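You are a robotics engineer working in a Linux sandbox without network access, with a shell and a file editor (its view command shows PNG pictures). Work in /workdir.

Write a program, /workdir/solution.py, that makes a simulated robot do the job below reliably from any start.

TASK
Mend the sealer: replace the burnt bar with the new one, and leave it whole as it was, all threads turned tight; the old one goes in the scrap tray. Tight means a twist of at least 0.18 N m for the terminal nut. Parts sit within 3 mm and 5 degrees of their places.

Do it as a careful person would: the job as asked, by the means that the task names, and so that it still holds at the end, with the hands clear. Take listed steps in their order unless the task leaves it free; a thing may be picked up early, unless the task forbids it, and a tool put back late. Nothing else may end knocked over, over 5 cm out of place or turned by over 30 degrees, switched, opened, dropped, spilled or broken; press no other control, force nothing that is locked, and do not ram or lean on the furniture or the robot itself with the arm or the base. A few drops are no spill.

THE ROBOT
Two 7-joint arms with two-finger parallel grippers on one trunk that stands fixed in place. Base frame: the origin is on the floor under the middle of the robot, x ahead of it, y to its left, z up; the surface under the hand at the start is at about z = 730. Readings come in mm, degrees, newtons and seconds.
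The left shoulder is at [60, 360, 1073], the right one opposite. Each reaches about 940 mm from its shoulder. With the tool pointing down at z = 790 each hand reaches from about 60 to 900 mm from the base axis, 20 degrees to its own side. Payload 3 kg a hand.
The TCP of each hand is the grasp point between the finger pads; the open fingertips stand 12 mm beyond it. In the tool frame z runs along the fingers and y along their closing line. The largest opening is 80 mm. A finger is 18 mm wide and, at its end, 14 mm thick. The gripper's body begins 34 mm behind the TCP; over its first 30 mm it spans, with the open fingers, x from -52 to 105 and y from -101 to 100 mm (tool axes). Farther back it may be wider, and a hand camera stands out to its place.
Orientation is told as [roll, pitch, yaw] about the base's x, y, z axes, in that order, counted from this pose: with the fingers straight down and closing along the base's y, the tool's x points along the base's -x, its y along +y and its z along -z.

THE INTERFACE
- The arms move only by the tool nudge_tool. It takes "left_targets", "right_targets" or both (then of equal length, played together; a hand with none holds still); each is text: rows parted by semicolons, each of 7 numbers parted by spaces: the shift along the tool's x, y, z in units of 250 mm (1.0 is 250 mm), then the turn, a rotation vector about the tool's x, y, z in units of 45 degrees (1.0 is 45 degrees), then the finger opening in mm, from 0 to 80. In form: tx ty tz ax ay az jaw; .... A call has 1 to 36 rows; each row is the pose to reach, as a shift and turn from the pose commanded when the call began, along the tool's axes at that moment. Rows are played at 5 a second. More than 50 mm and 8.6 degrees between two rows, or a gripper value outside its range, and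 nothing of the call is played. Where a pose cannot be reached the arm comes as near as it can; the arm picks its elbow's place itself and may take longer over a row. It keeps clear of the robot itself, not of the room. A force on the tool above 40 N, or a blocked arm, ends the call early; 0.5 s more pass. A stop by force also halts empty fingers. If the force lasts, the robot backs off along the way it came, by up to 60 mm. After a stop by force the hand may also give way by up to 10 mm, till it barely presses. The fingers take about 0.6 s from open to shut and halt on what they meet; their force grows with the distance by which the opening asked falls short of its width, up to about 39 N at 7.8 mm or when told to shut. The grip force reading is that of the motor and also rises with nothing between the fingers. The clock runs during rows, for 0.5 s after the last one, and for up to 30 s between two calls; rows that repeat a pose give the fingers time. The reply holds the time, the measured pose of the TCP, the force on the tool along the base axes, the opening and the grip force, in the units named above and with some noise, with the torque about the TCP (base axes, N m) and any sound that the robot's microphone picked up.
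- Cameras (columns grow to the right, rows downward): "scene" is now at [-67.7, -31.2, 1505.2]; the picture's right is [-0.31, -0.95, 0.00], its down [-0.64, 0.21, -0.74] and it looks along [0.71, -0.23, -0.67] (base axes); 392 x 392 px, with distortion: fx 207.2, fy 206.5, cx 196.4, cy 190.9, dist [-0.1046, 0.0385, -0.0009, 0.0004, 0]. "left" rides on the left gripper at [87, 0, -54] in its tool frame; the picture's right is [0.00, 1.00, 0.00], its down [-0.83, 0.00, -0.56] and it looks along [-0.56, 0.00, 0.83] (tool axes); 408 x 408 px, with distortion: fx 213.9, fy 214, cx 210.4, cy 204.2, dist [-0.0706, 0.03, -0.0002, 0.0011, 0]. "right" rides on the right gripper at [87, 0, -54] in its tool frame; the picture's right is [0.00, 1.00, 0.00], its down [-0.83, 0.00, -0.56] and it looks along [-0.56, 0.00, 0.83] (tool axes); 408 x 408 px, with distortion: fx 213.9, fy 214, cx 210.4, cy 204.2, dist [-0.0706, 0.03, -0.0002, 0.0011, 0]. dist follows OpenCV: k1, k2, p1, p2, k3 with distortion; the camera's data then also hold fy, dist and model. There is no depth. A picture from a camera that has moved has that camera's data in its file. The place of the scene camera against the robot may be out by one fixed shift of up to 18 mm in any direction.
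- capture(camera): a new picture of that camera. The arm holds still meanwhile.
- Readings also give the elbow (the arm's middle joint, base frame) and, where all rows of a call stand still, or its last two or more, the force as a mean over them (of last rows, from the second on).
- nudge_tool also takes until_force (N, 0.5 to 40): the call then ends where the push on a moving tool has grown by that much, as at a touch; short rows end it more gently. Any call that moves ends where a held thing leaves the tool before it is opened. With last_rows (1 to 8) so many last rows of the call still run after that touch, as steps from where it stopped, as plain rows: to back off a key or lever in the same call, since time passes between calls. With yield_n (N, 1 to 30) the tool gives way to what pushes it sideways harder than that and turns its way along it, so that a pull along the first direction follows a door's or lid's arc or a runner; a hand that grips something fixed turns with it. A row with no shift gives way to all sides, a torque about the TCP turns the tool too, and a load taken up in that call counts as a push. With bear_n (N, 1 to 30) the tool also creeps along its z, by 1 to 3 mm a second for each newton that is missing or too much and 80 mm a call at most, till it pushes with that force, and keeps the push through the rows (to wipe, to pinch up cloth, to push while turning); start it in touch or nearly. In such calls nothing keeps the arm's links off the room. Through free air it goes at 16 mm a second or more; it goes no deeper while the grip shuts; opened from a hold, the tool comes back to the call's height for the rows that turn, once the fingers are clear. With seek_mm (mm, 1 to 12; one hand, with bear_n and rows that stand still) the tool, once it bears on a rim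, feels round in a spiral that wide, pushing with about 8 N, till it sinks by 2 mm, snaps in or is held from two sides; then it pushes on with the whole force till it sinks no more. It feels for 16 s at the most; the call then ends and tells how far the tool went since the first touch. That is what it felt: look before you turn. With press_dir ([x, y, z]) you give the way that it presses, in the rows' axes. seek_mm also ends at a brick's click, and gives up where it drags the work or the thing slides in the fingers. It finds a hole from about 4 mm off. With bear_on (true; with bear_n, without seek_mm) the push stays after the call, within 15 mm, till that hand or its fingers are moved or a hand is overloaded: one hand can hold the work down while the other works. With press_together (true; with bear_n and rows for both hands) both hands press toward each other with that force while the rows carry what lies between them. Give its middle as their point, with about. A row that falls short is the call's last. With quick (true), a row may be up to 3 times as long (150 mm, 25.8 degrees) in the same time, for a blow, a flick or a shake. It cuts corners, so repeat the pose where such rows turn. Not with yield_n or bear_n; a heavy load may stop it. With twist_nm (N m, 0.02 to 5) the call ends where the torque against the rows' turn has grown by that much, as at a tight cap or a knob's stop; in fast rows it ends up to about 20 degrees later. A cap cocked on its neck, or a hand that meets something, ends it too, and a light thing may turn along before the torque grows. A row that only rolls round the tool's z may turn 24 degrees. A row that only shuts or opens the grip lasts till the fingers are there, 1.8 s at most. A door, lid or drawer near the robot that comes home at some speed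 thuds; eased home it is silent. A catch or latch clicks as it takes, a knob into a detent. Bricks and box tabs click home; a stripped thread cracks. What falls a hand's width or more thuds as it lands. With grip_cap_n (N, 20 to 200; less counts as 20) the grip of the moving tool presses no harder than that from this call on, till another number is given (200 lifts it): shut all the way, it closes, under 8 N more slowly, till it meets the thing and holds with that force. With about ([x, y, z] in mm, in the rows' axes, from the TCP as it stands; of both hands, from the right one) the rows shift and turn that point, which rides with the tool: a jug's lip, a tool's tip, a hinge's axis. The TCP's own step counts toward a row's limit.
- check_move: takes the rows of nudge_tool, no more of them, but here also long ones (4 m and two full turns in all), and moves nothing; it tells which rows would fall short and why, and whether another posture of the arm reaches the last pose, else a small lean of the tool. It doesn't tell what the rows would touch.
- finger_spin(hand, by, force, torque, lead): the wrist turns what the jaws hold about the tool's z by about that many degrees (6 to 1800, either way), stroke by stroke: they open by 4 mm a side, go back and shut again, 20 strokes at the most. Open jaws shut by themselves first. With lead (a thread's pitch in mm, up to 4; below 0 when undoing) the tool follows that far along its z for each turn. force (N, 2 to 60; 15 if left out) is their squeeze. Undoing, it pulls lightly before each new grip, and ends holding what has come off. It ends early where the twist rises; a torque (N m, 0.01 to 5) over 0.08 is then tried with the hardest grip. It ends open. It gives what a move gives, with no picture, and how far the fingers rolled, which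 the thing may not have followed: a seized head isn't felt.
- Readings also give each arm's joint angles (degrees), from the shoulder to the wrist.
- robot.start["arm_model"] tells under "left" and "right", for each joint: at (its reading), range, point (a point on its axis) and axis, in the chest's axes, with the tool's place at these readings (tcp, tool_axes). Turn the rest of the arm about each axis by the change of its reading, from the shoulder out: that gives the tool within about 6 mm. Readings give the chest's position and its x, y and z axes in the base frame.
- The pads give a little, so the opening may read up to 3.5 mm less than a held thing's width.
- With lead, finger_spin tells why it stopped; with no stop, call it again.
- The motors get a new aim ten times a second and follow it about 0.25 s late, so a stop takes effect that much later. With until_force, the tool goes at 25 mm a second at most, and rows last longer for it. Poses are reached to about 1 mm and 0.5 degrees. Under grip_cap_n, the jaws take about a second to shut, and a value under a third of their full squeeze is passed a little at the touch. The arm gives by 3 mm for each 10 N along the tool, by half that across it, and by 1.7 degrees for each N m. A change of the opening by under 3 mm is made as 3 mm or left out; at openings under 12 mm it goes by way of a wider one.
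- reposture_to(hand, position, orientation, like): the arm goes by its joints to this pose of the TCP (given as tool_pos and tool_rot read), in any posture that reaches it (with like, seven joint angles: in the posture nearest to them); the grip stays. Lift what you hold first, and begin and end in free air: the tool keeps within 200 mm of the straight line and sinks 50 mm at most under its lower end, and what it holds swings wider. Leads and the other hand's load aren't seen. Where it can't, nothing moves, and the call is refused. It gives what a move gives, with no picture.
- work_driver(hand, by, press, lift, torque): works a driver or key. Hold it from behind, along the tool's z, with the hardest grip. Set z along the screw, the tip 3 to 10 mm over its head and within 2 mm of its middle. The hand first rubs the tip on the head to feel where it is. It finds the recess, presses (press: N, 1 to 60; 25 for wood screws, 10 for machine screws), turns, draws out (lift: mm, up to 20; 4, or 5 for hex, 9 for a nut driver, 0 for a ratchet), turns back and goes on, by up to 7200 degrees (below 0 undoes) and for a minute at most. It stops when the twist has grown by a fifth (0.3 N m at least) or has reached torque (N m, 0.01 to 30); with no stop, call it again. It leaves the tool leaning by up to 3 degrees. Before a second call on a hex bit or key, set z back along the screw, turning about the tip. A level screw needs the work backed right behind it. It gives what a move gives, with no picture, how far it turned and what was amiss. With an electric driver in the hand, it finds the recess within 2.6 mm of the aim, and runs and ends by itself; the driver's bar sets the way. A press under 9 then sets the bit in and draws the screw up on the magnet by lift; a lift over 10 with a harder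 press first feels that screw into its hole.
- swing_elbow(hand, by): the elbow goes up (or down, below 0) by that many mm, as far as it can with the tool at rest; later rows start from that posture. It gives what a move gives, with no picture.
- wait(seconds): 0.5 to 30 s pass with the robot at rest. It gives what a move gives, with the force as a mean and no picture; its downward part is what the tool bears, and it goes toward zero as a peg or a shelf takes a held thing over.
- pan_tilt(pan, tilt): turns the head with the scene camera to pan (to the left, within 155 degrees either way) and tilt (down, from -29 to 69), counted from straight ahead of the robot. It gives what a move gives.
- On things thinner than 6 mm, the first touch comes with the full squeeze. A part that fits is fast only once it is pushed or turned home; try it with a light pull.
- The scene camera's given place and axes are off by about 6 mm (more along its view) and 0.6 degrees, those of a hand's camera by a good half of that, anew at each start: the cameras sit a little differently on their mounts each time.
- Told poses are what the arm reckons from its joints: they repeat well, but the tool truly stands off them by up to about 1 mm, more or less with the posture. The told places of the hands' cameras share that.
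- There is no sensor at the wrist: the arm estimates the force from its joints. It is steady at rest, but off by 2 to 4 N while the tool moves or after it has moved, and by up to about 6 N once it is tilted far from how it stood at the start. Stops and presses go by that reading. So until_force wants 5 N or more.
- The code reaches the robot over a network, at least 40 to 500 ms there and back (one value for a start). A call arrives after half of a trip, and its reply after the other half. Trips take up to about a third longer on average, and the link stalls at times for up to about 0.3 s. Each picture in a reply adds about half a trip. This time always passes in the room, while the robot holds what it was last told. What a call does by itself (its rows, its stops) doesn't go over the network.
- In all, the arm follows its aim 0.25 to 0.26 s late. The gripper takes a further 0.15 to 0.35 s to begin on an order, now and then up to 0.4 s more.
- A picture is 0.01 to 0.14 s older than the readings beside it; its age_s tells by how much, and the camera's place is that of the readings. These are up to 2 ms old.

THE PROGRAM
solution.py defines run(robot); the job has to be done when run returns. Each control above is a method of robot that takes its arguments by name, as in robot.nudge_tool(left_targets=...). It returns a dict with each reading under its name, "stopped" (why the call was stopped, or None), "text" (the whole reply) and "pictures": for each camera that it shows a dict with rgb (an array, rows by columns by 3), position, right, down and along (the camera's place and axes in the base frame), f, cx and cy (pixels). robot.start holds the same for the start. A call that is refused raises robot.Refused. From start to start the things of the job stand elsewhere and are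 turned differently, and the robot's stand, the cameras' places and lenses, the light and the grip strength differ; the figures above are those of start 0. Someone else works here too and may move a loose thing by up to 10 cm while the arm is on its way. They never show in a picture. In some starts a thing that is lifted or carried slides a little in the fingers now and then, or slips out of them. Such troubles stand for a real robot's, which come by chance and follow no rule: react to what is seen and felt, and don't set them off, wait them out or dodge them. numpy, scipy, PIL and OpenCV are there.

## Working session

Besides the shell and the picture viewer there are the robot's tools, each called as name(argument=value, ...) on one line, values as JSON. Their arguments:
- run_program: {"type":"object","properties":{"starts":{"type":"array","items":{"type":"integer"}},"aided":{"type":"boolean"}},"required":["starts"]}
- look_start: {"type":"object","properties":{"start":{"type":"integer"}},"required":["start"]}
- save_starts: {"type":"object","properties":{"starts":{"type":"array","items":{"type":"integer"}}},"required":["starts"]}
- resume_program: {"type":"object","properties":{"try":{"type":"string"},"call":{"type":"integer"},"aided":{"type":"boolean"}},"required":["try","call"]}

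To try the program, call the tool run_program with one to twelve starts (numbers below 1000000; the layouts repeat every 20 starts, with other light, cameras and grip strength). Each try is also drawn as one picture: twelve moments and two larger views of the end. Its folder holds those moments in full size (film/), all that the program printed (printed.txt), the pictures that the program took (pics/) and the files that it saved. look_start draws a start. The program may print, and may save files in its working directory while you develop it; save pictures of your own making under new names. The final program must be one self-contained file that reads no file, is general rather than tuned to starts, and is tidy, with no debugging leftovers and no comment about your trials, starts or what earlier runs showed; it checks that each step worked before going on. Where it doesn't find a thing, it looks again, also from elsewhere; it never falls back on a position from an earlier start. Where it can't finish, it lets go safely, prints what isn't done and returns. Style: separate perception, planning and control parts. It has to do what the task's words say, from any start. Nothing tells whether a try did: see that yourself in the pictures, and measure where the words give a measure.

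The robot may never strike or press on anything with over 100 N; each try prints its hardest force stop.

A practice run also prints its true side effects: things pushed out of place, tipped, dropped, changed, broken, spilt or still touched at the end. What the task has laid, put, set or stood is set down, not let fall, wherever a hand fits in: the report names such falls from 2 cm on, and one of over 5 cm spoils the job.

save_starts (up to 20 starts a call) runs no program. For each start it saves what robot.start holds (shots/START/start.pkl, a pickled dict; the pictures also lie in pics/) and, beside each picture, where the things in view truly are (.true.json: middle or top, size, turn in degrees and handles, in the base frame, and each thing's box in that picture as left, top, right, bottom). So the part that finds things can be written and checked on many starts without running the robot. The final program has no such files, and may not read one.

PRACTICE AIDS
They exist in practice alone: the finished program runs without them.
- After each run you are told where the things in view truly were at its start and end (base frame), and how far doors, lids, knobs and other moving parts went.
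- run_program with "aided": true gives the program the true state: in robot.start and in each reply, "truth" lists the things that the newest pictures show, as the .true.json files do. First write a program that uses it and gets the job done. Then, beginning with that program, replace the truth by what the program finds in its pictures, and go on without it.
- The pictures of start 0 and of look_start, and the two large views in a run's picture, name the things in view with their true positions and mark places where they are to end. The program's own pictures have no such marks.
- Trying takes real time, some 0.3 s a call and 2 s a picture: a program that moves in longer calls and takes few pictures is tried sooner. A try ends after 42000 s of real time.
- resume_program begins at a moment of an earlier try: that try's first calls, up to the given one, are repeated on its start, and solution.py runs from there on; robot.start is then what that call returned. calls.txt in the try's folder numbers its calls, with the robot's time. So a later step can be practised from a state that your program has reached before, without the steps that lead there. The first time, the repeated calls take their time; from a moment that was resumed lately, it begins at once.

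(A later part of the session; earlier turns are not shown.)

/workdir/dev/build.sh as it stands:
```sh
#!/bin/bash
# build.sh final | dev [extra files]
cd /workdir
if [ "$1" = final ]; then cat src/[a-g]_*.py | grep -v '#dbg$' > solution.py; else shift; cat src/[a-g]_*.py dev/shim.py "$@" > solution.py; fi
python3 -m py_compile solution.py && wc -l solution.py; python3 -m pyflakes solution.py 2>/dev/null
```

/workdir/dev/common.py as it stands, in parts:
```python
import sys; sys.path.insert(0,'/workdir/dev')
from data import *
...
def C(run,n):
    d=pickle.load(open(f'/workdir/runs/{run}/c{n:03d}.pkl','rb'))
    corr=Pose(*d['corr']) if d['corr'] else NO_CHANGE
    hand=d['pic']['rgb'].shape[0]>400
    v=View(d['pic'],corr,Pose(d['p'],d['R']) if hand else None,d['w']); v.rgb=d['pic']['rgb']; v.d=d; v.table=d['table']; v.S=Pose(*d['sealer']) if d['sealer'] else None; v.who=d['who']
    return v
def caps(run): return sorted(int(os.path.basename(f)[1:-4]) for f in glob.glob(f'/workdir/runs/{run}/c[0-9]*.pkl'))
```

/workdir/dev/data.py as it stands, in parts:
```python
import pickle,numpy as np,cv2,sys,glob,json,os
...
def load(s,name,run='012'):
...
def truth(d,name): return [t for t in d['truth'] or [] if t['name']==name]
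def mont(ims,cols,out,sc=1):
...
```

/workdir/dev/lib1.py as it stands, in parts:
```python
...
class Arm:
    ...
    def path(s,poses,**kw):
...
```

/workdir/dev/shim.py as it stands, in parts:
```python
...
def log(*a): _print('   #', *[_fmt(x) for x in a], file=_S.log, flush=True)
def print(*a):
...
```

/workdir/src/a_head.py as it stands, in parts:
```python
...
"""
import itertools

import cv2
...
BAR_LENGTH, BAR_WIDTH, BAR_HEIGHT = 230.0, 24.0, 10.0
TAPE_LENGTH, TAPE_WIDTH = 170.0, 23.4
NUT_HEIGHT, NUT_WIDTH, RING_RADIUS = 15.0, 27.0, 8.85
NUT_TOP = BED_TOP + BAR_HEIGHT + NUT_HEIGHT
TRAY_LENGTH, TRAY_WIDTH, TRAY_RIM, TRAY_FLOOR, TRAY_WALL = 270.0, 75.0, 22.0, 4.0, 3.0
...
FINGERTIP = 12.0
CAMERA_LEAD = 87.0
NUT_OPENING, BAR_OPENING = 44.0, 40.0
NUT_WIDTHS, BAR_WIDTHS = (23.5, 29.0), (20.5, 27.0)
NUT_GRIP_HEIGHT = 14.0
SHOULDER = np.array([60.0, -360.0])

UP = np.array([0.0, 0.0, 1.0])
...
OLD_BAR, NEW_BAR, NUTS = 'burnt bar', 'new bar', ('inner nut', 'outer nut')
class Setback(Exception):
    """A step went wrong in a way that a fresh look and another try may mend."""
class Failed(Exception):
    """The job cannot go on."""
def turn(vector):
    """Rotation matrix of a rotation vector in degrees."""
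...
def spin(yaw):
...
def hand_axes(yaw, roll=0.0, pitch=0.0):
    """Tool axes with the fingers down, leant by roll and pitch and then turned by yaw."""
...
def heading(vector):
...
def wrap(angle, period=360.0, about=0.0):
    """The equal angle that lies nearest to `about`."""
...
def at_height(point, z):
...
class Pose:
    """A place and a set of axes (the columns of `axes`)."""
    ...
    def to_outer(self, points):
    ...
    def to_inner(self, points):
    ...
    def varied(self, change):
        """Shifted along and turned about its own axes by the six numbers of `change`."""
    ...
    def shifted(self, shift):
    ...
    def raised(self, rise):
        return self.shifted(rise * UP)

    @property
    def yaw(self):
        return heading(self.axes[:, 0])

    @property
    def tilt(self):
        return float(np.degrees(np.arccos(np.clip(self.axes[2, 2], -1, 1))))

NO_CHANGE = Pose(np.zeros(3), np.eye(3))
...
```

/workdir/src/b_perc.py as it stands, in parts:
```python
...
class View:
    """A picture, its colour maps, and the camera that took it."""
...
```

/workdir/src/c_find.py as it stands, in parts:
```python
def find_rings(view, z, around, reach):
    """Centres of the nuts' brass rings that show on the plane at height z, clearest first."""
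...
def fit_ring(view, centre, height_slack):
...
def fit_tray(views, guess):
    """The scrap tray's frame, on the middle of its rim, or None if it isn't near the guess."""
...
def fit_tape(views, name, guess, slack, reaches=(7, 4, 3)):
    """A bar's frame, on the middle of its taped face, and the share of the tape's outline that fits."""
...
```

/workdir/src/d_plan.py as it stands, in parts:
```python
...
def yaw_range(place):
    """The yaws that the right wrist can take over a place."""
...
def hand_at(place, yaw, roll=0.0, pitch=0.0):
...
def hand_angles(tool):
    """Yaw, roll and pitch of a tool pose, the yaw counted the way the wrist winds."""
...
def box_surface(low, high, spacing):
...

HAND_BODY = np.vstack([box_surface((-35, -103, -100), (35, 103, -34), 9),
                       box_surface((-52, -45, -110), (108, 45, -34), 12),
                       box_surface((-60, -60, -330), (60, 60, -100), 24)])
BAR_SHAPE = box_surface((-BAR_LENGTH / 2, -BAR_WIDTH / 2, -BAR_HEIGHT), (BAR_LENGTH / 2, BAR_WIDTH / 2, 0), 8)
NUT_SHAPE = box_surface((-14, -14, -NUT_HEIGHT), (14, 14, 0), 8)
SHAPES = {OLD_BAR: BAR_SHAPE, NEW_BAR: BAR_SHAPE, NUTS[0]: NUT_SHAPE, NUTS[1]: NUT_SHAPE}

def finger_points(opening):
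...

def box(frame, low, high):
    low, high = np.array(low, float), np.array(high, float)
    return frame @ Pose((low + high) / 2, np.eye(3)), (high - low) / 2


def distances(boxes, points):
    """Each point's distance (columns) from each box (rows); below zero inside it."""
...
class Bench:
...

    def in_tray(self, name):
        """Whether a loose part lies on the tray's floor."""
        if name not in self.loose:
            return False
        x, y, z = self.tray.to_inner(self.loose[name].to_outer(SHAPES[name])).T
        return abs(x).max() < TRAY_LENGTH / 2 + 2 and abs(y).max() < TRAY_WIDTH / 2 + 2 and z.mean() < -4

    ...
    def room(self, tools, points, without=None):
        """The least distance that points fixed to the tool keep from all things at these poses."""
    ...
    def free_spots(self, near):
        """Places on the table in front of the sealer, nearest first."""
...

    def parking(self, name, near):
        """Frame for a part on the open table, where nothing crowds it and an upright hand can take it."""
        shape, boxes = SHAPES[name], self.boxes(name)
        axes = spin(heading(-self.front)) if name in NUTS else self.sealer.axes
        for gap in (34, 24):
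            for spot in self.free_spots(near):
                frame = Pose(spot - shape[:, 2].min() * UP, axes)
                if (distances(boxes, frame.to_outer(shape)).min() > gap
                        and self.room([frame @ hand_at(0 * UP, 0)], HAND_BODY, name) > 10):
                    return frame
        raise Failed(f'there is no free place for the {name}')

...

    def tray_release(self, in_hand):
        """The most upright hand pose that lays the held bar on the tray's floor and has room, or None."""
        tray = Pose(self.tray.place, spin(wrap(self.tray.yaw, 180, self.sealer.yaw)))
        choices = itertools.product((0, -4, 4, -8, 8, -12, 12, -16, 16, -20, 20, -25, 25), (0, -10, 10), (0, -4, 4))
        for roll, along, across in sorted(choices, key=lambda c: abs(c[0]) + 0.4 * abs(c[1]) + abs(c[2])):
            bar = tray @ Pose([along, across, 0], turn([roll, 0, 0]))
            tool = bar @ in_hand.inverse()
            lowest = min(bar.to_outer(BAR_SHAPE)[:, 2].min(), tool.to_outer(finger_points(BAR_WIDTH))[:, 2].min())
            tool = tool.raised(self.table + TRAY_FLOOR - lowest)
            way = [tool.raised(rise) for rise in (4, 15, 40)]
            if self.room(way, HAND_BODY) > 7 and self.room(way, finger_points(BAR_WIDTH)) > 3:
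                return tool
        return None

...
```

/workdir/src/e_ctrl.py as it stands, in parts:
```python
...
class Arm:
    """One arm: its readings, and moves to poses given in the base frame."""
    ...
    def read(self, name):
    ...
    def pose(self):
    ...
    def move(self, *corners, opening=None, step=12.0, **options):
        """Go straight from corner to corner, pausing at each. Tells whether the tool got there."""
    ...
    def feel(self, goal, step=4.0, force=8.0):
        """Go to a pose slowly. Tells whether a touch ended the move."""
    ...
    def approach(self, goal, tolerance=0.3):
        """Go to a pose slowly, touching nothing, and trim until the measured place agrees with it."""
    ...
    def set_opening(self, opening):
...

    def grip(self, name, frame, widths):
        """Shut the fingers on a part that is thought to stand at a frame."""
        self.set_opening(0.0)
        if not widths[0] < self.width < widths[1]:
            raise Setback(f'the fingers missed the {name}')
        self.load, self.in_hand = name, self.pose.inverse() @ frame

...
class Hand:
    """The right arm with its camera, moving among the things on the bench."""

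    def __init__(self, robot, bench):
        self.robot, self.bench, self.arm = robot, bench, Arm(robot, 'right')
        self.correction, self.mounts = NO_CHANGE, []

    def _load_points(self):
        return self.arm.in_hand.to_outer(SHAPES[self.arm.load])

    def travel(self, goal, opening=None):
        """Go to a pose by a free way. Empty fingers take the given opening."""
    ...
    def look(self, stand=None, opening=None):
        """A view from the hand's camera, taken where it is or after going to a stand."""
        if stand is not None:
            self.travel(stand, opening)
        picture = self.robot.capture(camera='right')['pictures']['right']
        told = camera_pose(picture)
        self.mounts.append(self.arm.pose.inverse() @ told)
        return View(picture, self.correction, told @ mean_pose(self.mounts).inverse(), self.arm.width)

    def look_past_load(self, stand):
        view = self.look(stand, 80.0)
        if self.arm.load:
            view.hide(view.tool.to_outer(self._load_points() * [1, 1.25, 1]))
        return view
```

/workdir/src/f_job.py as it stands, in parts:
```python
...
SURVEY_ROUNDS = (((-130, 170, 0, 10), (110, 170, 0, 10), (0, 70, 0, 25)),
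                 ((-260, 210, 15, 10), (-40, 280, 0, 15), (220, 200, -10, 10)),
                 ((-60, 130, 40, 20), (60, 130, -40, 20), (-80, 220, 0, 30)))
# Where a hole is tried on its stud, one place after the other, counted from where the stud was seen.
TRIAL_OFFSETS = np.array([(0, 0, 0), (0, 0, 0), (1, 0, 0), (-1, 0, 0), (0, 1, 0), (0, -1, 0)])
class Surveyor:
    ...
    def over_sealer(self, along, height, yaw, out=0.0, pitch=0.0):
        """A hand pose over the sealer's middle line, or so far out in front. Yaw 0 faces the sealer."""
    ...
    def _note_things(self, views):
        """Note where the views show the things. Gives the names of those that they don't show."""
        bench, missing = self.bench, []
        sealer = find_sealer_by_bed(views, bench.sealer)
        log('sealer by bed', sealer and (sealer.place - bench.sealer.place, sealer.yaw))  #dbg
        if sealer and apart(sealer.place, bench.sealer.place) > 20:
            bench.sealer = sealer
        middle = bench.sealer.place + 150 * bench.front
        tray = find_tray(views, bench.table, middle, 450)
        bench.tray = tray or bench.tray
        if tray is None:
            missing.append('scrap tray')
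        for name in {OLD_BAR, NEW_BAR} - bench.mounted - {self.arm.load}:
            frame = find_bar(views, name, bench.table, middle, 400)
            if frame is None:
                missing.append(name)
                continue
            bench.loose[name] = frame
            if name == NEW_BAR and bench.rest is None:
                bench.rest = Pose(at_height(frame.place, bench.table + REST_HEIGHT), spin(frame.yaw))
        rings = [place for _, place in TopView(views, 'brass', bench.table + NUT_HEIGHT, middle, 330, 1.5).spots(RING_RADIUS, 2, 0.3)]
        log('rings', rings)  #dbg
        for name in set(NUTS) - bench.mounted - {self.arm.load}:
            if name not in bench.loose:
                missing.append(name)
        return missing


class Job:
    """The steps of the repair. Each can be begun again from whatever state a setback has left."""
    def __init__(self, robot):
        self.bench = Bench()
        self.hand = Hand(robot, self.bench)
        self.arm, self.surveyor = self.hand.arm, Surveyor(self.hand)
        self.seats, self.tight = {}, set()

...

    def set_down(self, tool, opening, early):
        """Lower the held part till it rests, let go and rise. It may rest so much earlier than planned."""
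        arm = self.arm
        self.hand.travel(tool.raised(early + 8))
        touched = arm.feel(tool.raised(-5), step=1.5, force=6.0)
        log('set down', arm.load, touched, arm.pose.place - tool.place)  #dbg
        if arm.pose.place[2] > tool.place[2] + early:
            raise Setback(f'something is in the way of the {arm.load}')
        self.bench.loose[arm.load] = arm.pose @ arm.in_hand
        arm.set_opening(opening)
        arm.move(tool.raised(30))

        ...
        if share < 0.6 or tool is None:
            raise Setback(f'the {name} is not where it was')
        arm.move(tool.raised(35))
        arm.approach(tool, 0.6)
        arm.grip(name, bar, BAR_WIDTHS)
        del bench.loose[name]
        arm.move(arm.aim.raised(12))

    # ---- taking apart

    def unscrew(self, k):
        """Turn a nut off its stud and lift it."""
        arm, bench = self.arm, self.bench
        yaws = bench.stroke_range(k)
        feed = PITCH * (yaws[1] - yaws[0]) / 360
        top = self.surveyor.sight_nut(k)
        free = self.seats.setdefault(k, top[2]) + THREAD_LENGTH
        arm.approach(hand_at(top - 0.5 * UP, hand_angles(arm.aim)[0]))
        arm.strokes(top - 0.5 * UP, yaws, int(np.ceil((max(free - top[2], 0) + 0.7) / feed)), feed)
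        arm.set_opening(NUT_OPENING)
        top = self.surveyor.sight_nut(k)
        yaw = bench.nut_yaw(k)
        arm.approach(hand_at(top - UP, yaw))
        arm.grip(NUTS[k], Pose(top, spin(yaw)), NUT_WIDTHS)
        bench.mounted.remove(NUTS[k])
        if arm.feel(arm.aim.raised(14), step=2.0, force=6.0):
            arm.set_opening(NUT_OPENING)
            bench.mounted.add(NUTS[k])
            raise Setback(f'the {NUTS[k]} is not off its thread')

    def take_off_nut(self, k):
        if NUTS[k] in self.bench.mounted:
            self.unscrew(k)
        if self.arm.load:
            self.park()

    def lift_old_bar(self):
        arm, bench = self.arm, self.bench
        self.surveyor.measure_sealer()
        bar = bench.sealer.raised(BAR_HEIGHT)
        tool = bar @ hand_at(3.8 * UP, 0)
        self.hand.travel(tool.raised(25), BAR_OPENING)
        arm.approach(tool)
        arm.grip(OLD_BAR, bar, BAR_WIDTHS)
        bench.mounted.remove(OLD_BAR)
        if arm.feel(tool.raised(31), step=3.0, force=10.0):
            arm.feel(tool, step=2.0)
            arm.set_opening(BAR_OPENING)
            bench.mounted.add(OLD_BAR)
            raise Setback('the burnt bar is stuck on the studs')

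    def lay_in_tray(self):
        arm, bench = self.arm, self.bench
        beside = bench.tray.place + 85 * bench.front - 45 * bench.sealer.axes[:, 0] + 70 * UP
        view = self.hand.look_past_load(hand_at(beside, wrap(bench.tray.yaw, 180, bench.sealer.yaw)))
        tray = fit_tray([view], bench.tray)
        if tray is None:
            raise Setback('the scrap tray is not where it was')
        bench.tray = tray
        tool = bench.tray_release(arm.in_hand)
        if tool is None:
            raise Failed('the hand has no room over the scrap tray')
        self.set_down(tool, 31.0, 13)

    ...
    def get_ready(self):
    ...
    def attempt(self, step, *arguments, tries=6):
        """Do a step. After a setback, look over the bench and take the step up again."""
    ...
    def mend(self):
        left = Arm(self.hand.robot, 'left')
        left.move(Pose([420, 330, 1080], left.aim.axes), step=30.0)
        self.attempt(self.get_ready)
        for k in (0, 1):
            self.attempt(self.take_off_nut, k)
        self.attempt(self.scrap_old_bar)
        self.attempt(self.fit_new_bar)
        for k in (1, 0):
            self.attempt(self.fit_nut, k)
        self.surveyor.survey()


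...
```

```bash
cd /workdir; cp -r src src_v2; python3 - <<'E'
def edit(p, *pairs):
    s=open(p).read()
    for a,b in pairs:
        if isinstance(a,tuple):
            i=s.index(a[0]); j=s.index(a[1],i) if a[1] else len(s); s=s[:i]+b+s[j:]
        else:
            assert s.count(a)==1,(p,a,s.count(a)); s=s.replace(a,b)
    open(p,'w').write(s)
open('dev/edit.py','w').write('''def edit(p, *pairs):
    p='/workdir/src/'+p; s=open(p).read()
    for a,b in pairs:
        if isinstance(a,tuple):
            assert s.count(a[0])==1,(p,a,s.count(a[0]))
            i=s.index(a[0]); j=s.index(a[1],i) if a[1] else len(s); s=s[:i]+b+s[j:]
        else:
            assert s.count(a)==1,(p,a,s.count(a)); s=s.replace(a,b)
    open(p,'w').write(s)
''')
edit('src/a_head.py',
("import itertools\n","import collections\nimport itertools\n"),
("NUT_HEIGHT, NUT_WIDTH, RING_RADIUS = 15.0, 27.0, 8.85","NUT_HEIGHT, NUT_WIDTH, RING_RADIUS = 15.0, 27.0, 8.85\nRIM_HEIGHT, BOSS_WIDTH = 10.0, 19.0"),
("CAMERA_LEAD = 87.0\n",""),
("NUT_WIDTHS, BAR_WIDTHS = (23.5, 29.0), (20.5, 27.0)\nNUT_GRIP_HEIGHT = 14.0\n",""),
("""        return self.shifted(rise * UP)
""","""        return self.shifted(rise * UP)

    def backed(self, distance):
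        return self.shifted(-distance * self.axes[:, 2])

    def turned(self, vector, about=(0.0, 0.0, 0.0)):
        \"\"\"Turned about its own axes round one of its points.\"\"\"
        return self @ Pose(about - turn(vector) @ about, turn(vector))
"""))
edit('src/d_plan.py',
(("HAND_BODY = np.vstack(","BAR_SHAPE ="),'''HAND_BODY = np.vstack([box_surface(*part) for part in (
    ((-20, -102, -60), (20, 102, -34), 8), ((-32, -104, -150), (32, 104, -60), 16), ((-54, -18, -84), (-20, 18, -44), 9),
    ((74, -18, -84), (92, 18, -46), 9), ((32, -18, -105), (108, 18, -57), 12), ((-62, -62, -330), (62, 62, -105), 22))])
'''),
("NUT_SHAPE = box_surface((-14, -14, -NUT_HEIGHT), (14, 14, 0), 8)\n",
'''NUT_SHAPE = np.array([spin(angle) @ (width / 2, 0, z) for angle in range(0, 360, 30)
                      for width, z in ((NUT_WIDTH, 0), (NUT_WIDTH, -RIM_HEIGHT), (BOSS_WIDTH, -NUT_HEIGHT))])
'''),
("def box(frame, low, high):",'''Grip = collections.namedtuple('Grip', 'tool width opening')
NUT_PITCHES, BAR_ROLLS = range(-30, 49, 6), range(-28, 29, 4)


def top_face(bar):
    """The frame on whichever long face of a bar is up, and the width of that face."""
    turns = [bar.turned([angle, 0, 0], (0, 0, -BAR_HEIGHT / 2)) for angle in (0, 90, 180, 270)]
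    k = int(np.argmax([frame.axes[2, 2] for frame in turns]))
    return (turns[k].backed((BAR_HEIGHT - BAR_WIDTH) / 2), BAR_HEIGHT) if k % 2 else (turns[k], BAR_WIDTH)


def bar_grips(bar):
    """Grips on a loose bar, the most upright and central first."""
    face, width = top_face(bar)
    choices = itertools.product(BAR_ROLLS[1:-1], range(-105, 106, 15), (1.0, 3.5, 6.0), (0, 180), (16, 7))
    for roll, offset, height, yaw, slack in sorted(
            choices, key=lambda c: abs(c[0]) + 0.3 * abs(c[1]) + 1.4 * c[2] + 0.05 * c[3] - 0.6 * c[4]):
        yield Grip(face @ hand_at([offset, 0, height], yaw, roll), width, width + slack)


def nut_grips(nut, facing):
    """Grips on a loose nut, first the plainest of those from which leaning the hand turns it most upright."""
    def cost(choice):
        yaw, pitch, rise, slack = choice
        upright = max((hand_axes(0, 0, lean) @ hand_axes(yaw, 0, pitch).T @ axis)[2] for lean in NUT_PITCHES)
        return 0.02 * abs(wrap(yaw - facing)) + 0.1 * abs(pitch) + 0.6 * rise - 0.4 * slack - 60 * upright
    axis, rim = nut.axes[:, 2], nut.to_outer([0, 0, -RIM_HEIGHT / 2])
    floor = nut.to_outer(NUT_SHAPE)[:, 2].min()
    on_side = abs(axis[2]) < 0.7
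    yaws = heading(axis) + np.arange(0, 360, 90) if on_side else facing + np.arange(0, 360, 15)
    for yaw, pitch, rise, slack in sorted(itertools.product(yaws, NUT_PITCHES[:11], (0, 3, 5), (17, 7)), key=cost):
        axes = hand_axes(yaw, 0, pitch)
        width = NUT_HEIGHT if abs(axes[:, 1] @ axis) > 0.7 else NUT_WIDTH
        height = max(rim[2] + 4, floor + 2 - (finger_points(width) @ axes[2]).min())
        yield Grip(Pose(at_height(rim, height + rise), axes), width, width + slack)


def box(frame, low, high):'''),
(("    def parking(self, name, near):","    def tray_release("),'''    def grip(self, name, frame):
        """The best grip that the hand has room for, on a part that lies at a frame, or None."""
        for grip in nut_grips(frame, heading(-self.front)) if name in NUTS else bar_grips(frame):
            way = [grip.tool.backed(distance) for distance in (0, 12, 30)]
            lowest, highest = yaw_range(grip.tool.place)
            if (lowest < hand_angles(grip.tool)[0] < highest and self.room(way, finger_points(grip.opening), name) > 1.2
                    and self.room(way, HAND_BODY, name) > 4):
                return grip
        return None

    def parking(self, name, in_hand, opening, near):
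        """The hand's pose that sets a held part on the open table, as nearly upright as the hand can lean."""
        def lowest(lean, points):
            return (points @ hand_axes(0, *lean)[2]).min()
        shape, boxes = in_hand.to_outer(SHAPES[name]), self.boxes()
        tips = np.vstack([shape, finger_points(opening)])
        leans = [(0, pitch) for pitch in NUT_PITCHES] if name in NUTS else [(roll, 0) for roll in BAR_ROLLS]
        lean = max((lean for lean in leans if lowest(lean, HAND_BODY) > lowest(lean, tips) + 4),
                   key=lambda lean: (hand_axes(0, *lean) @ in_hand.axes)[2, 2] - 0.001 * np.hypot(*lean))
        yaw = heading(-self.front) if name in NUTS and lean[1] < 10 else self.sealer.yaw
        axes = hand_axes(yaw, *lean)
        for gap in (34, 24, 14):
            for spot in self.free_spots(near):
                tool = Pose(at_height(spot - axes @ shape.mean(0), self.table - lowest(lean, tips)), axes)
                if distances(boxes, tool.to_outer(shape)).min() > gap and distances(boxes, tool.to_outer(HAND_BODY)).min() > 9:
                    return tool
        raise Failed(f'there is no free place for the {name}')

'''))
edit('src/e_ctrl.py',
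(("    def grip(self, name, frame, widths):","        self.load, self.in_hand = name"),'''    def grip(self, name, frame, width):
        """Shut the fingers on a part of that width, which is thought to stand at a frame."""
        self.set_opening(0.0)
        if not width - 3.5 < self.width < width + 3:
            raise Setback(f'the fingers missed the {name}')
'''),
(('    """The right arm with its camera',"        self.correction, self.mounts"),'''    """An arm with its camera, moving among the things on the bench."""

    def __init__(self, robot, bench, side):
        self.robot, self.bench, self.arm = robot, bench, Arm(robot, side)
'''),
("        picture = self.robot.capture(camera='right')['pictures']['right']","        picture = self.robot.capture(camera=self.arm.side)['pictures'][self.arm.side]"),
("""[1, 1.25, 1]))
        return view
""","""[1, 1.25, 1]))
        return view

    def take(self, name, grip):
        \"\"\"Grip a loose part and lift it clear.\"\"\"
        arm, bench = self.arm, self.bench
        self.travel(grip.tool.backed(28), grip.opening)
        arm.approach(grip.tool, 0.6)
        arm.grip(name, bench.loose[name], grip.width)
        del bench.loose[name]
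        arm.move(arm.aim.raised(12))

    def set_down(self, tool, opening, early):
        \"\"\"Lower the held part till it rests, let go and draw back. It may rest so much earlier than planned.\"\"\"
        arm = self.arm
        self.travel(tool.raised(early + 8))
        touched = arm.feel(tool.raised(-3), step=1.5, force=6.0)
        log('set down', arm.load, touched, arm.pose.place - tool.place)  #dbg
        if arm.pose.place[2] > tool.place[2] + early:
            raise Setback(f'something is in the way of the {arm.load}')
        self.bench.loose[arm.load] = arm.pose @ arm.in_hand
        arm.set_opening(opening)
        arm.move(arm.aim.backed(16), arm.aim.backed(16).raised(14))

    def park(self):
        \"\"\"Set the held part down on the open table.\"\"\"
        arm = self.arm
        opening = arm.width + (17 if arm.load in NUTS else 14)
        self.set_down(self.bench.parking(arm.load, arm.in_hand, opening, arm.aim.place), opening, 7)
"""))
edit('src/f_job.py',
("""        self.hand = Hand(robot, self.bench)
""","""        self.hand, self.helper = Hand(robot, self.bench, 'right'), Hand(robot, self.bench, 'left')
"""),
(("    def set_down(self, tool, opening, early):","    # ---- taking apart"),'''    def turn_over(self):
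        """Pass the held bar to the left hand, which takes it from the other side and so lays it down turned over."""
        right, left, bench = self.arm, self.helper.arm, self.bench
        middle = bench.sealer.to_outer([110, 0, 150]) + 220 * bench.front
        self.hand.travel(hand_at(middle, 0))
        try:
            right.move(hand_at(middle, 0, 90))
            bar = right.pose @ right.in_hand
            bar = bar if bar.axes[0, 0] > 0 else bar.turned([0, 0, 180])
            held_at = bar.to_inner(right.pose.place)[0]
            tool = bar @ hand_at([0 if abs(held_at) > 30 else held_at - np.copysign(30, held_at), 0, 1], 0)
            left.move(tool.backed(150), tool.backed(35), opening=BAR_OPENING, step=25.0)
            left.approach(tool, 0.6)
            left.grip(right.load, bar, BAR_WIDTH)
        finally:
            if left.load or not right.load:
                right.set_opening(60.0)
            right.move(right.aim.backed(80), hand_at(middle + [0, -200, 60], 0))
            left.move(hand_at(middle + [0, 100, 0], 0))
        self.helper.park()
        self.helper.travel(LEFT_ASIDE)

    def fetch_nut(self, name):
        arm, bench = self.arm, self.bench
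        nut = bench.loose[name]
        view = self.hand.look(hand_at(nut.place + 28 * UP, 0), NUT_OPENING)
        centre = next((fit_ring(view, ring, 0) for ring in find_rings(view, nut.place[2], nut.place, 25)), None)
        if centre is None:
            raise Setback(f'the {name} is not where it was')
        bench.loose[name] = Pose(centre, np.eye(3))
        self.hand.take(name, bench.grip(name, bench.loose[name]))

    def fetch_bar(self, name):
        arm, bench = self.arm, self.bench
        bar = bench.loose[name]
        if abs(wrap(bar.yaw - bench.sealer.yaw)) > 90:
            bar = bar.varied([0, 0, 0, 0, 0, 180])
        view = self.hand.look(bench.grip(name, bar).tool.raised(40), BAR_OPENING)
        bar, share = fit_tape([view], name, bar, [4, 4, 2, 2, 1, 2], (16, 8, 4, 3))
        bench.loose[name] = bar
        self.hand.take(name, bench.grip(name, bar))

'''),
("arm.grip(NUTS[k], Pose(top, spin(yaw)), NUT_WIDTHS)","arm.grip(NUTS[k], Pose(top, spin(yaw)), NUT_WIDTH)"),
("arm.grip(OLD_BAR, bar, BAR_WIDTHS)","arm.grip(OLD_BAR, bar, BAR_WIDTH)"),
("""        beside = bench.tray.place + 85 * bench.front - 45 * bench.sealer.axes[:, 0] + 70 * UP
        view = self.hand.look_past_load(hand_at(beside, wrap(bench.tray.yaw, 180, bench.sealer.yaw)))
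        tray = fit_tray([view], bench.tray)
""","""        toward_robot = np.sign(bench.tray.axes[:, 1] @ bench.front)
        view = self.hand.look_past_load(bench.tray @ hand_at([-60, 85 * toward_robot, 70], 0))
        tray = fit_tray([view], bench.tray)
"""),
("        self.set_down(tool, 31.0, 13)","        self.hand.set_down(tool, arm.width + 8, 13)"),
("""        bench.tray = tray or bench.tray
        if tray is None:
            missing.append('scrap tray')
""","""        if tray is None:
            missing.append('scrap tray')
        else:
            bench.tray = bench.aligned(tray)
"""),
("""        left = Arm(self.hand.robot, 'left')
        left.move(Pose([420, 330, 1080], left.aim.axes), step=30.0)
""","""        self.helper.arm.move(LEFT_ASIDE, step=30.0)
"""),
("# Where a hole is tried","LEFT_ASIDE = hand_at([420, 330, 1080], 0)\n# Where a hole is tried"))
s=open('src/f_job.py').read().replace('self.park()','self.hand.park()'); open('src/f_job.py','w').write(s)
edit('src/d_plan.py',
("    def in_tray(self, name):",'''    def aligned(self, frame):
        """The frame of a long thing, turned end for end if need be, so that it points the sealer's way."""
        return frame if frame.axes[:, 0] @ self.sealer.axes[:, 0] > 0 else frame.turned([0, 0, 180])

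    def in_tray(self, name):'''),
("        tray = Pose(self.tray.place, spin(wrap(self.tray.yaw, 180, self.sealer.yaw)))\n",""),
("            bar = tray @ Pose([along","            bar = self.tray @ Pose([along"))
E
cat > /tmp/x3.py <<'E'

def _views(job, tag, centre, stands):
    for k, (shift, yaw, pitch) in enumerate(stands):
        try:
            job.hand.look(hand_at(centre + shift, yaw, 0, pitch), 80.0); log('VIEW', tag, k, _S.n)
        except Setback as e: print(tag, k, e)
def _nutviews(job, name):
    c = at_height(job.bench.loose[name].place, job.bench.table)
    _views(job, name, c, [(np.array([40 * np.cos(np.radians(a)), 40 * np.sin(np.radians(a)), 75]), a, 0) for a in (-60, 0, 60)] )
def _stands(job, tag):
    for along, out, yaw, pitch in SURVEY_ROUNDS[0]:
        job.hand.look(job.surveyor.over_sealer(along, 290, yaw, out, pitch), 80.0); log('VIEW', tag, _S.n)
def _tumble(job, name, frame, yaw):
    bench, arm, hand = job.bench, job.arm, job.hand
    bench.loose[name] = frame
    fake = Pose(frame.to_outer([0, 0, -5]) - 5 * UP, turn([180, 0, 0]))
    g = None
    for g in nut_grips(frame, 0):
        a = hand_angles(g.tool)
        if abs(a[2] + 30) < 1 and g.width > 20 and abs(wrap(a[0] - yaw)) < 100 and (abs(frame.axes[2, 2]) > .7 or g.tool.axes[:, 0] @ frame.axes[:, 2] < 0):
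            way = [g.tool.backed(d) for d in (0, 12, 30)]
            if bench.room(way, finger_points(g.opening), name) > 1.2 and bench.room(way, HAND_BODY, name) > 4: break
    else:
        print('no grip'); return frame
    hand.take(name, g)
    true_in = arm.in_hand
    rim = arm.in_hand.to_outer([0, 0, -5])
    want = hand_axes(0, 0, 48).T
    arm.in_hand = Pose(rim + 5 * want[:, 2], want)
    tool = bench.parking(name, arm.in_hand, 44, arm.aim.place)
    arm.in_hand = true_in
    tool = tool.raised(bench.table - np.vstack([(tool @ true_in).to_outer(NUT_SHAPE), tool.to_outer(finger_points(44))])[:, 2].min())
    hand.set_down(tool, 44., 7)
    f = bench.loose[name]; ax = f.axes[:, 2]; c = f.to_outer([0, 0, -5])
    print(name, 'released axis', ax, c)
    if abs(ax[2]) < .7:
        return Pose(at_height(c, bench.table + 13.5), spin(heading(ax)) @ turn([0, 90, 0])).backed(-5)
    return Pose(at_height(c, bench.table), turn([180, 0, 0]))
def _experiment(robot):
    job = Job(robot); arm, bench, hand = job.arm, job.bench, job.hand
    job.helper.arm.move(LEFT_ASIDE, step=30.0)
    job.get_ready()
    for k in (0, 1): job.attempt(job.take_off_nut, k)
    job.lift_old_bar()
    job.turn_over()
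    bench.loose[OLD_BAR] = bench.aligned(bench.loose[OLD_BAR])
    print('old', bench.loose[OLD_BAR].place, bench.loose[OLD_BAR].tilt, bench.loose[OLD_BAR].yaw)
    for k in (0, 1):
        f = Pose(at_height(bench.loose[NUTS[k]].place, bench.table + 15), np.eye(3))
        for _ in range(k + 1):
            f = _tumble(job, NUTS[k], f, 90 * _)
        bench.loose[NUTS[k]] = f
    _stands(job, 'survey')
    for k in (0, 1): _nutviews(job, NUTS[k])
    c = at_height(bench.loose[OLD_BAR].place, bench.table)
    _views(job, 'oldbar', c, [(np.array([dx, 40, 90]), 90, 0) for dx in (-30, 30)])
E
python3 - <<'E'
import sys; sys.path.insert(0,'/workdir/dev')
s=open('/tmp/x3.py').read()
s=s.replace("    job.turn_over()\n","    arm.in_hand = arm.in_hand.turned([180, 0, 0], (0, 0, -5))\n    job.turn_over()\n")
open('/tmp/x3.py','w').write(s)
E
dev/build.sh dev /tmp/x3.py
```

```text
1434 solution.py
```

run_program(starts=[20,22], aided=true)

```text
start 20: the program ran to its end; ended at 519 s after 166 calls; force stops 0; side effects: none; picture: runs/024_start20/film.png
truly, at the start (base frame, mm): new bar middle [533.0, -28.0, 747.0], turned -91.0 degrees; terminal nut middle [688.0, -45.0, 811.0], turned -90.0 degrees; terminal nut middle [688.0, -245.0, 811.0], turned -90.0 degrees; burnt bar middle [688.0, -145.0, 799.0], turned -90.0 degrees; sealer scrap top [542.0, -357.0, 734.0], turned -76.0 degrees; sealer press arm middle [688.0, -348.0, 987.0], turned to 100.0 degrees (shut 0.0, open 100.0); filling funnel middle [708.0, 190.0, 782.0], turned -90.0 degrees; thumb nut middle [568.0, 220.0, 737.0], turned -90.0 degrees; bar rest middle [533.0, -28.0, 736.0], turned -91.0 degrees; funnel rest middle [708.0, 190.0, 745.0], turned -90.0 degrees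; ring arm middle [553.0, 347.0, 738.0], turned 0.0 degrees; scrap tray middle [542.0, -357.0, 741.0], turned -76.0 degrees; filling stand base middle [688.0, 350.0, 819.0], turned -90.0 degrees; bag sealer middle [685.0, -181.0, 788.0], turned -90.0 degrees; spacer sleeve middle [633.0, 475.0, 797.0], turned -90.0 degrees; sealer leaflet middle [869.0, -147.0, 863.0], turned -87.0 degrees
truly, at the end (base frame, mm): 
truly, parts that move: sealer press arm turns from 0 (shut) to 100 (open) degrees: 100 at the start, 100 to 100 on the way, 100 at the end
[118 417s] old [406.33  23.93 741.25] 0.2239187008269244 90.3471241277611
[128 441s] inner nut released axis [-0.    0.95  0.31] [ 438.05 -196.2   745.59]
[136 462s] outer nut released axis [-0.01  0.95  0.31] [346.36 -46.34 745.43]
[144 481s] outer nut released axis [ 0.    0.31 -0.95] [347.47 -46.55 743.99]

start 22: the program ran to its end; ended at 443 s after 130 calls; force stops 0; side effects: sealer nut1 is still touched; picture: runs/024_start22/film.png
truly, at the start (base frame, mm): new bar middle [568.0, -56.0, 747.0], turned -109.0 degrees; terminal nut middle [688.0, -45.0, 811.0], turned -90.0 degrees; terminal nut middle [688.0, -245.0, 811.0], turned -90.0 degrees; burnt bar middle [688.0, -145.0, 799.0], turned -90.0 degrees; sealer scrap top [530.0, -330.0, 734.0], turned -89.0 degrees; sealer press arm middle [688.0, -348.0, 987.0], turned to 100.0 degrees (shut 0.0, open 100.0); scrap tray middle [530.0, -330.0, 741.0], turned -89.0 degrees; bar rest middle [568.0, -56.0, 736.0], turned -109.0 degrees; bag sealer middle [685.0, -181.0, 788.0], turned -90.0 degrees; thumb nut middle [568.0, 220.0, 737.0], turned -90.0 degrees
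truly, at the end (base frame, mm): 
truly, parts that move: sealer press arm turns from 0 (shut) to 100 (open) degrees: 100 at the start, 100 to 100 on the way, 100 at the end
[123 428s] old [457.41  25.52 741.2 ] 0.3171060050656934 90.12958240851478
[130 443s] _experiment
    f = _tumble(job, NUTS[k], f, 90 * _)
  File "solution.py", line 1410, in _tumble
    hand.set_down(tool, 44., 7)
    ~~~~~~~~~~~~~^^^^^^^^^^^^^^
  File "solution.py", line 900, in set_down
    raise Setback(f'something is in the way of the {arm.load}')
<run_path>.Setback: something is in the way of the inner nut
```

```bash
cd /workdir; grep -n "turn_over" runs/024_start20/trace.txt | cut -c1-170; tail -32 runs/024_start22/trace.txt | grep "_tumble<\|<_tumble\|set down" | cut -c1-230; cat > /tmp/a2.py <<'E'
exec(open('/workdir/dev/common.py').read())
run='024_start20'
ims=[(255*(C(run,n).rgb/255.)**.7) for n in caps(run) if n>140]
mont(ims,4,'v/a.png')
E
python3 /tmp/a2.py
```

```text
121:105 376.4 nudge travel<turn_over<_experiment  [467.5, -35.2, 945.3] [-0.2, 0.2, 0.2] F [1.4, -0.3, 0.6] T -0.05 w 23.2  
122:106 379.5 nudge turn_over<_experiment  [467.3, -35.1, 944.6] [89.9, 0.2, -0.3] F [0.7, -0.5, 0.2] T 0.33 w 23.2  
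123:107 383.7 nudge turn_over<_experiment  [467.2, -34.9, 944.4] [89.9, 0.1, -0.3] F [0.3, 0.1, 1.5] T 0.26 w 23.2  
124:108 386.2 nudge feel<approach<turn_over<_experiment {'until_force': 8.0} [467.2, -35.1, 944.3] [89.9, 0.1, -0.3] F [0.2, -0.2, 1.5] T 0.25 w 23.2  
125:109 387.7 nudge set_opening<grip<turn_over<_experiment  [467.1, -35.2, 944.0] [89.9, 0.1, -0.3] F [1.0, -0.1, -0.2] T 0.35 w 23.2  
126:110 389.3 nudge set_opening<turn_over<_experiment  [467.2, -35.1, 945.2] [89.9, 0.1, -0.3] F [0.6, -0.7, 0.7] T 0.31 w 60.0  
127:111 394.0 nudge turn_over<_experiment  [466.9, -236.3, 1003.7] [0.2, -0.1, -0.1] F [0.2, 2.4, 0.3] T -0.02 w 60.0  
128:112 397.1 nudge turn_over<_experiment  [466.9, -236.2, 1003.8] [0.1, -0.2, -0.1] F [0.8, 2.0, 1.5] T 0.0 w 60.0  
129:113 401.5 nudge travel<set_down<park<turn_over  [467.0, -236.4, 1003.7] [0.1, -0.1, -0.1] F [0.2, 0.2, 1.0] T 0.0 w 60.0  
130:114 404.8 nudge feel<set_down<park<turn_over {'until_force': 6.0} [466.9, -236.3, 1003.8] [0.1, -0.1, -0.1] F [-0.1, 0.9, 1.0] T -0.01 w 60.0  12 (left hand): the for
132:115 406.2 nudge set_opening<set_down<park<turn_over  [467.0, -236.4, 1003.7] [0.1, -0.1, -0.1] F [0.0, 0.8, 0.9] T -0.01 w 60.0  
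133:116 407.9 nudge set_down<park<turn_over<_experiment  [467.0, -236.4, 1003.6] [0.1, -0.1, -0.1] F [-0.2, 1.2, 0.8] T 0.03 w 60.0  
134:117 415.9 nudge travel<turn_over<_experiment  [467.0, -236.5, 1003.7] [0.1, -0.1, -0.1] F [1.1, 0.8, 1.5] T 0.04 w 60.0  
135:118 417.0 nudge travel<turn_over<_experiment  [466.9, -236.5, 1003.7] [0.1, -0.1, -0.1] F [1.1, 0.8, 1.3] T 0.02 w 60.0  
124 433.3 nudge travel<take<_tumble<_experiment  [454.7, -144.9, 772.2] [0.3, -29.6, -0.5] F [-1.2, 0.9, 2.8] T -0.04 w 44.5  
125 435.4 nudge feel<approach<take<_tumble {'until_force': 8.0} [467.8, -145.2, 747.9] [0.1, -30.1, -0.3] F [-1.0, 0.8, 3.1] T 0.02 w 44.5  
126 436.4 nudge approach<take<_tumble<_experiment  [468.1, -144.3, 748.0] [-0.4, -29.9, 0.4] F [-1.0, 1.0, 3.0] T -0.03 w 44.5  
127 437.9 nudge set_opening<grip<take<_tumble  [468.0, -144.8, 747.9] [-0.3, -30.0, 0.2] F [-0.8, 0.6, 2.8] T -0.03 w 26.8  
128 438.8 nudge take<_tumble<_experiment  [468.5, -144.4, 759.7] [-0.3, -30.0, 0.2] F [-1.2, 1.0, 1.9] T -0.01 w 26.8  
129 442.2 nudge travel<set_down<_tumble<_experiment  [450.8, -143.3, 762.2] [0.0, -5.9, 30.9] F [-0.8, 0.6, 1.1] T 0.04 w 26.8  ['right hand out of reach, approached as far as the arm can: row 8 (row 8: joint 6, 7 at its end (1 is
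130 443.3 nudge feel<set_down<_tumble<_experiment {'until_force': 6.0} [448.1, -144.0, 760.7] [0.1, -4.8, 33.3] F [0.0, 0.0, 0.5] T 0.02 w 26.8  ['right hand out of reach, approached as far as the arm can: row 2 (row 2: joint 6, 7
   # set down inner nut False [29.99 -5.05 12.97]
```

View /workdir/v/a.png

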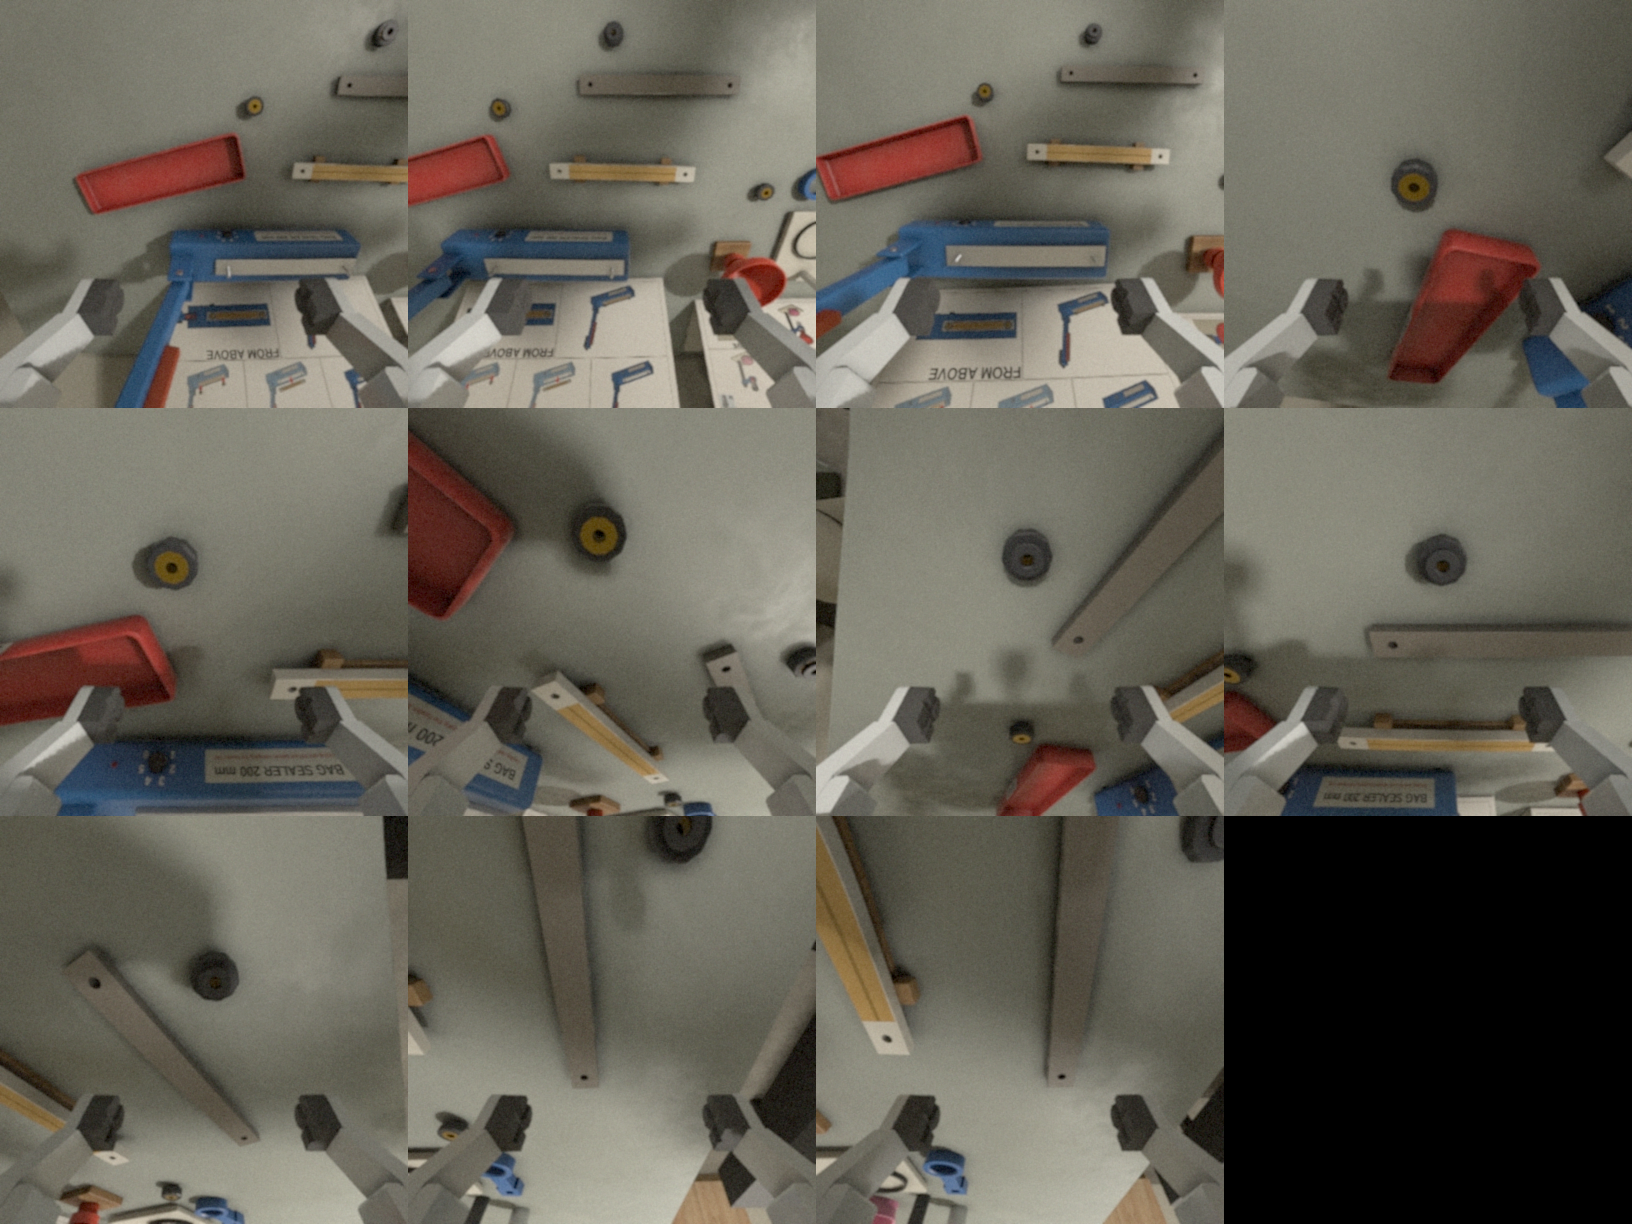

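```bash
cd /workdir; grep -h "^129 " runs/024_start22/trace.txt | cut -c150-520; tail -4 runs/024_start22/calls.txt | cut -c1-300; grep -h "#" runs/023_start22/trace.txt | cut -c1-330 | head -4; python3 - <<'E'
import pickle,numpy as np
d=pickle.load(open('/workdir/shots/0/start.pkl','rb'))
np.set_printoptions(precision=2,suppress=True,linewidth=200)
m=d['arm_model']['right']
print(m)
E
```

```text
each, approached as far as the arm can: row 8 (row 8: joint 6, 7 at its end (1 is at the shoulder); short by 3.0 mm and 7.0 degrees)']
127 437.9 s nudge_tool
128 438.8 s nudge_tool
129 442.2 s nudge_tool
130 443.3 s nudge_tool
   # 480 -420 180 0 48 right hand would fall short: row 4 (row 4: joint 2, 5 at its end (1 is at the shoulder); short by 20.0 mm and 1.0 degrees; no clear posture reaches the last pose from here; it does with the tool turned by [10.0, 0.0, 11.0] degrees about the base axes)
   # 520 60 45 0 48 right hand would fall short: row 4 (row 4: the arm is stretched; short by 54.0 mm and 0.0 degrees; no clear posture reaches the last pose from here; it does with the tool turned by [25.0, -5.0, -16.0] degrees about the base axes)
   # 620 -20 0 0 48 right hand would fall short: row 3, 4 (row 3: the arm is stretched; short by 1.0 mm and 3.0 degrees; no clear posture reaches the last pose from here; it does with the tool turned by [14.0, -21.0, -16.0] degrees about the base axes)
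   # 620 -20 45 0 48 right hand would fall short: row 3, 4 (row 3: the arm is stretched; short by 0.0 mm and 8.0 degrees; no clear posture reaches the last pose from here; it does with the tool turned by [21.0, -21.0, 0.0] degrees about the base axes)
{'at': [0.57, -11.55, -0.54, 138.47, -0.15, 53.05, 0.13], 'range': [[-164.0, 164.0], [-99.0, 99.0], [-164.0, 164.0], [6.0, 174.0], [-164.0, 164.0], [-33.0, 179.0], [-209.0, 119.0]], 'point': [[60.0, -360.0, 0.0], [60.0, -360.0, 0.0], [-3.2, -360.6, 309.6], [77.6, -360.6, 326.1], [434.1, -360.0, 161.4], [434.1, -360.0, 161.4], [522.2, -359.9, 54.4]], 'axis': [[0.0, 0.0, 1.0], [-0.0099, 1.0, 0.0], [-0.2001, -0.002, 0.9798], [-0.0007, 1.0, 0.0019], [0.7994, 0.0017, -0.6007], [-0.0023, 1.0, -0.0003], [0.0004, -0.0003, -1.0]], 'slides': [False, False, False, False, False, False, False], 'tcp': [522.2, -359.9, -45.6], 'tool_axes': [[-1.0, 0.0, -0.0004], [0.0, 1.0, -0.0003], [0.0004, -0.0003, -1.0]]}
```

```bash
cd /workdir; cat > /tmp/a5.py <<'E'
exec(open('/workdir/dev/common.py').read())
def L(run,n):
    d=pickle.load(open(f'/workdir/runs/{run}/c{n:03d}.pkl','rb'))
    v=View(d['pic'],Pose(*d['corr']) if d.get('corr') else NO_CHANGE,Pose(d['p'],d['R']),d['w']); v.rgb=d['pic']['rgb']; v.d=d; return v
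if __name__=='__main__':
  ims=[]
  for run in ('018_start5','017_start9'):
    for n in caps(run):
        v=L(run,n); print(run,n,v.tool.place,hand_angles(v.tool),[ (t['centre']) for t in truth(v.d,'terminal nut')]); ims.append(255*(v.rgb/255.)**.6)
  mont(ims,5,'v/a.png',0.8)
E
python3 /tmp/a5.py
```

```text
018_start5 1 [ 512.3 -144.1 1034.6] [-0.1  0.   0. ] [[688.0, -45.0, 811.0], [621.0, -260.0, 743.0]]
018_start5 3 [ 581.7 -260.2  859. ] [-0.1  0.   0. ] [[688.0, -45.0, 811.0], [621.0, -260.0, 743.0]]
018_start5 5 [ 586.6 -280.6  858.2] [30.3  0.   0. ] [[688.0, -45.0, 811.0], [621.0, -260.0, 743.0]]
018_start5 7 [ 583.9 -246.6  858. ] [-20.3   0.    0. ] [[688.0, -45.0, 811.0], [621.0, -260.0, 743.0]]
018_start5 9 [ 586.2 -259.7  787.9] [-0.  -0.1  0. ] [[688.0, -45.0, 811.0], [621.0, -260.0, 743.0]]
017_start9 1 [ 462.7 -146.  1034.3] [ 0.2 -0.1 -0.1] [[638.0, -45.0, 811.0], [602.0, -439.0, 737.0]]
017_start9 3 [ 563.3 -438.2  852. ] [ 0.3 -0.1  0. ] [[638.0, -45.0, 811.0], [602.0, -439.0, 737.0]]
017_start9 5 [ 567.9 -459.4  851.6] [29.9  0.2 -0.1] [[638.0, -45.0, 811.0], [602.0, -439.0, 737.0]]
017_start9 7 [ 564.5 -424.6  852.3] [-20.    0.1  -0.3] [[638.0, -45.0, 811.0], [602.0, -439.0, 737.0]]
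017_start9 9 [ 567.1 -438.3  782.1] [ 0.1 -0.   0.1] [[638.0, -45.0, 811.0], [602.0, -439.0, 737.0]]
```

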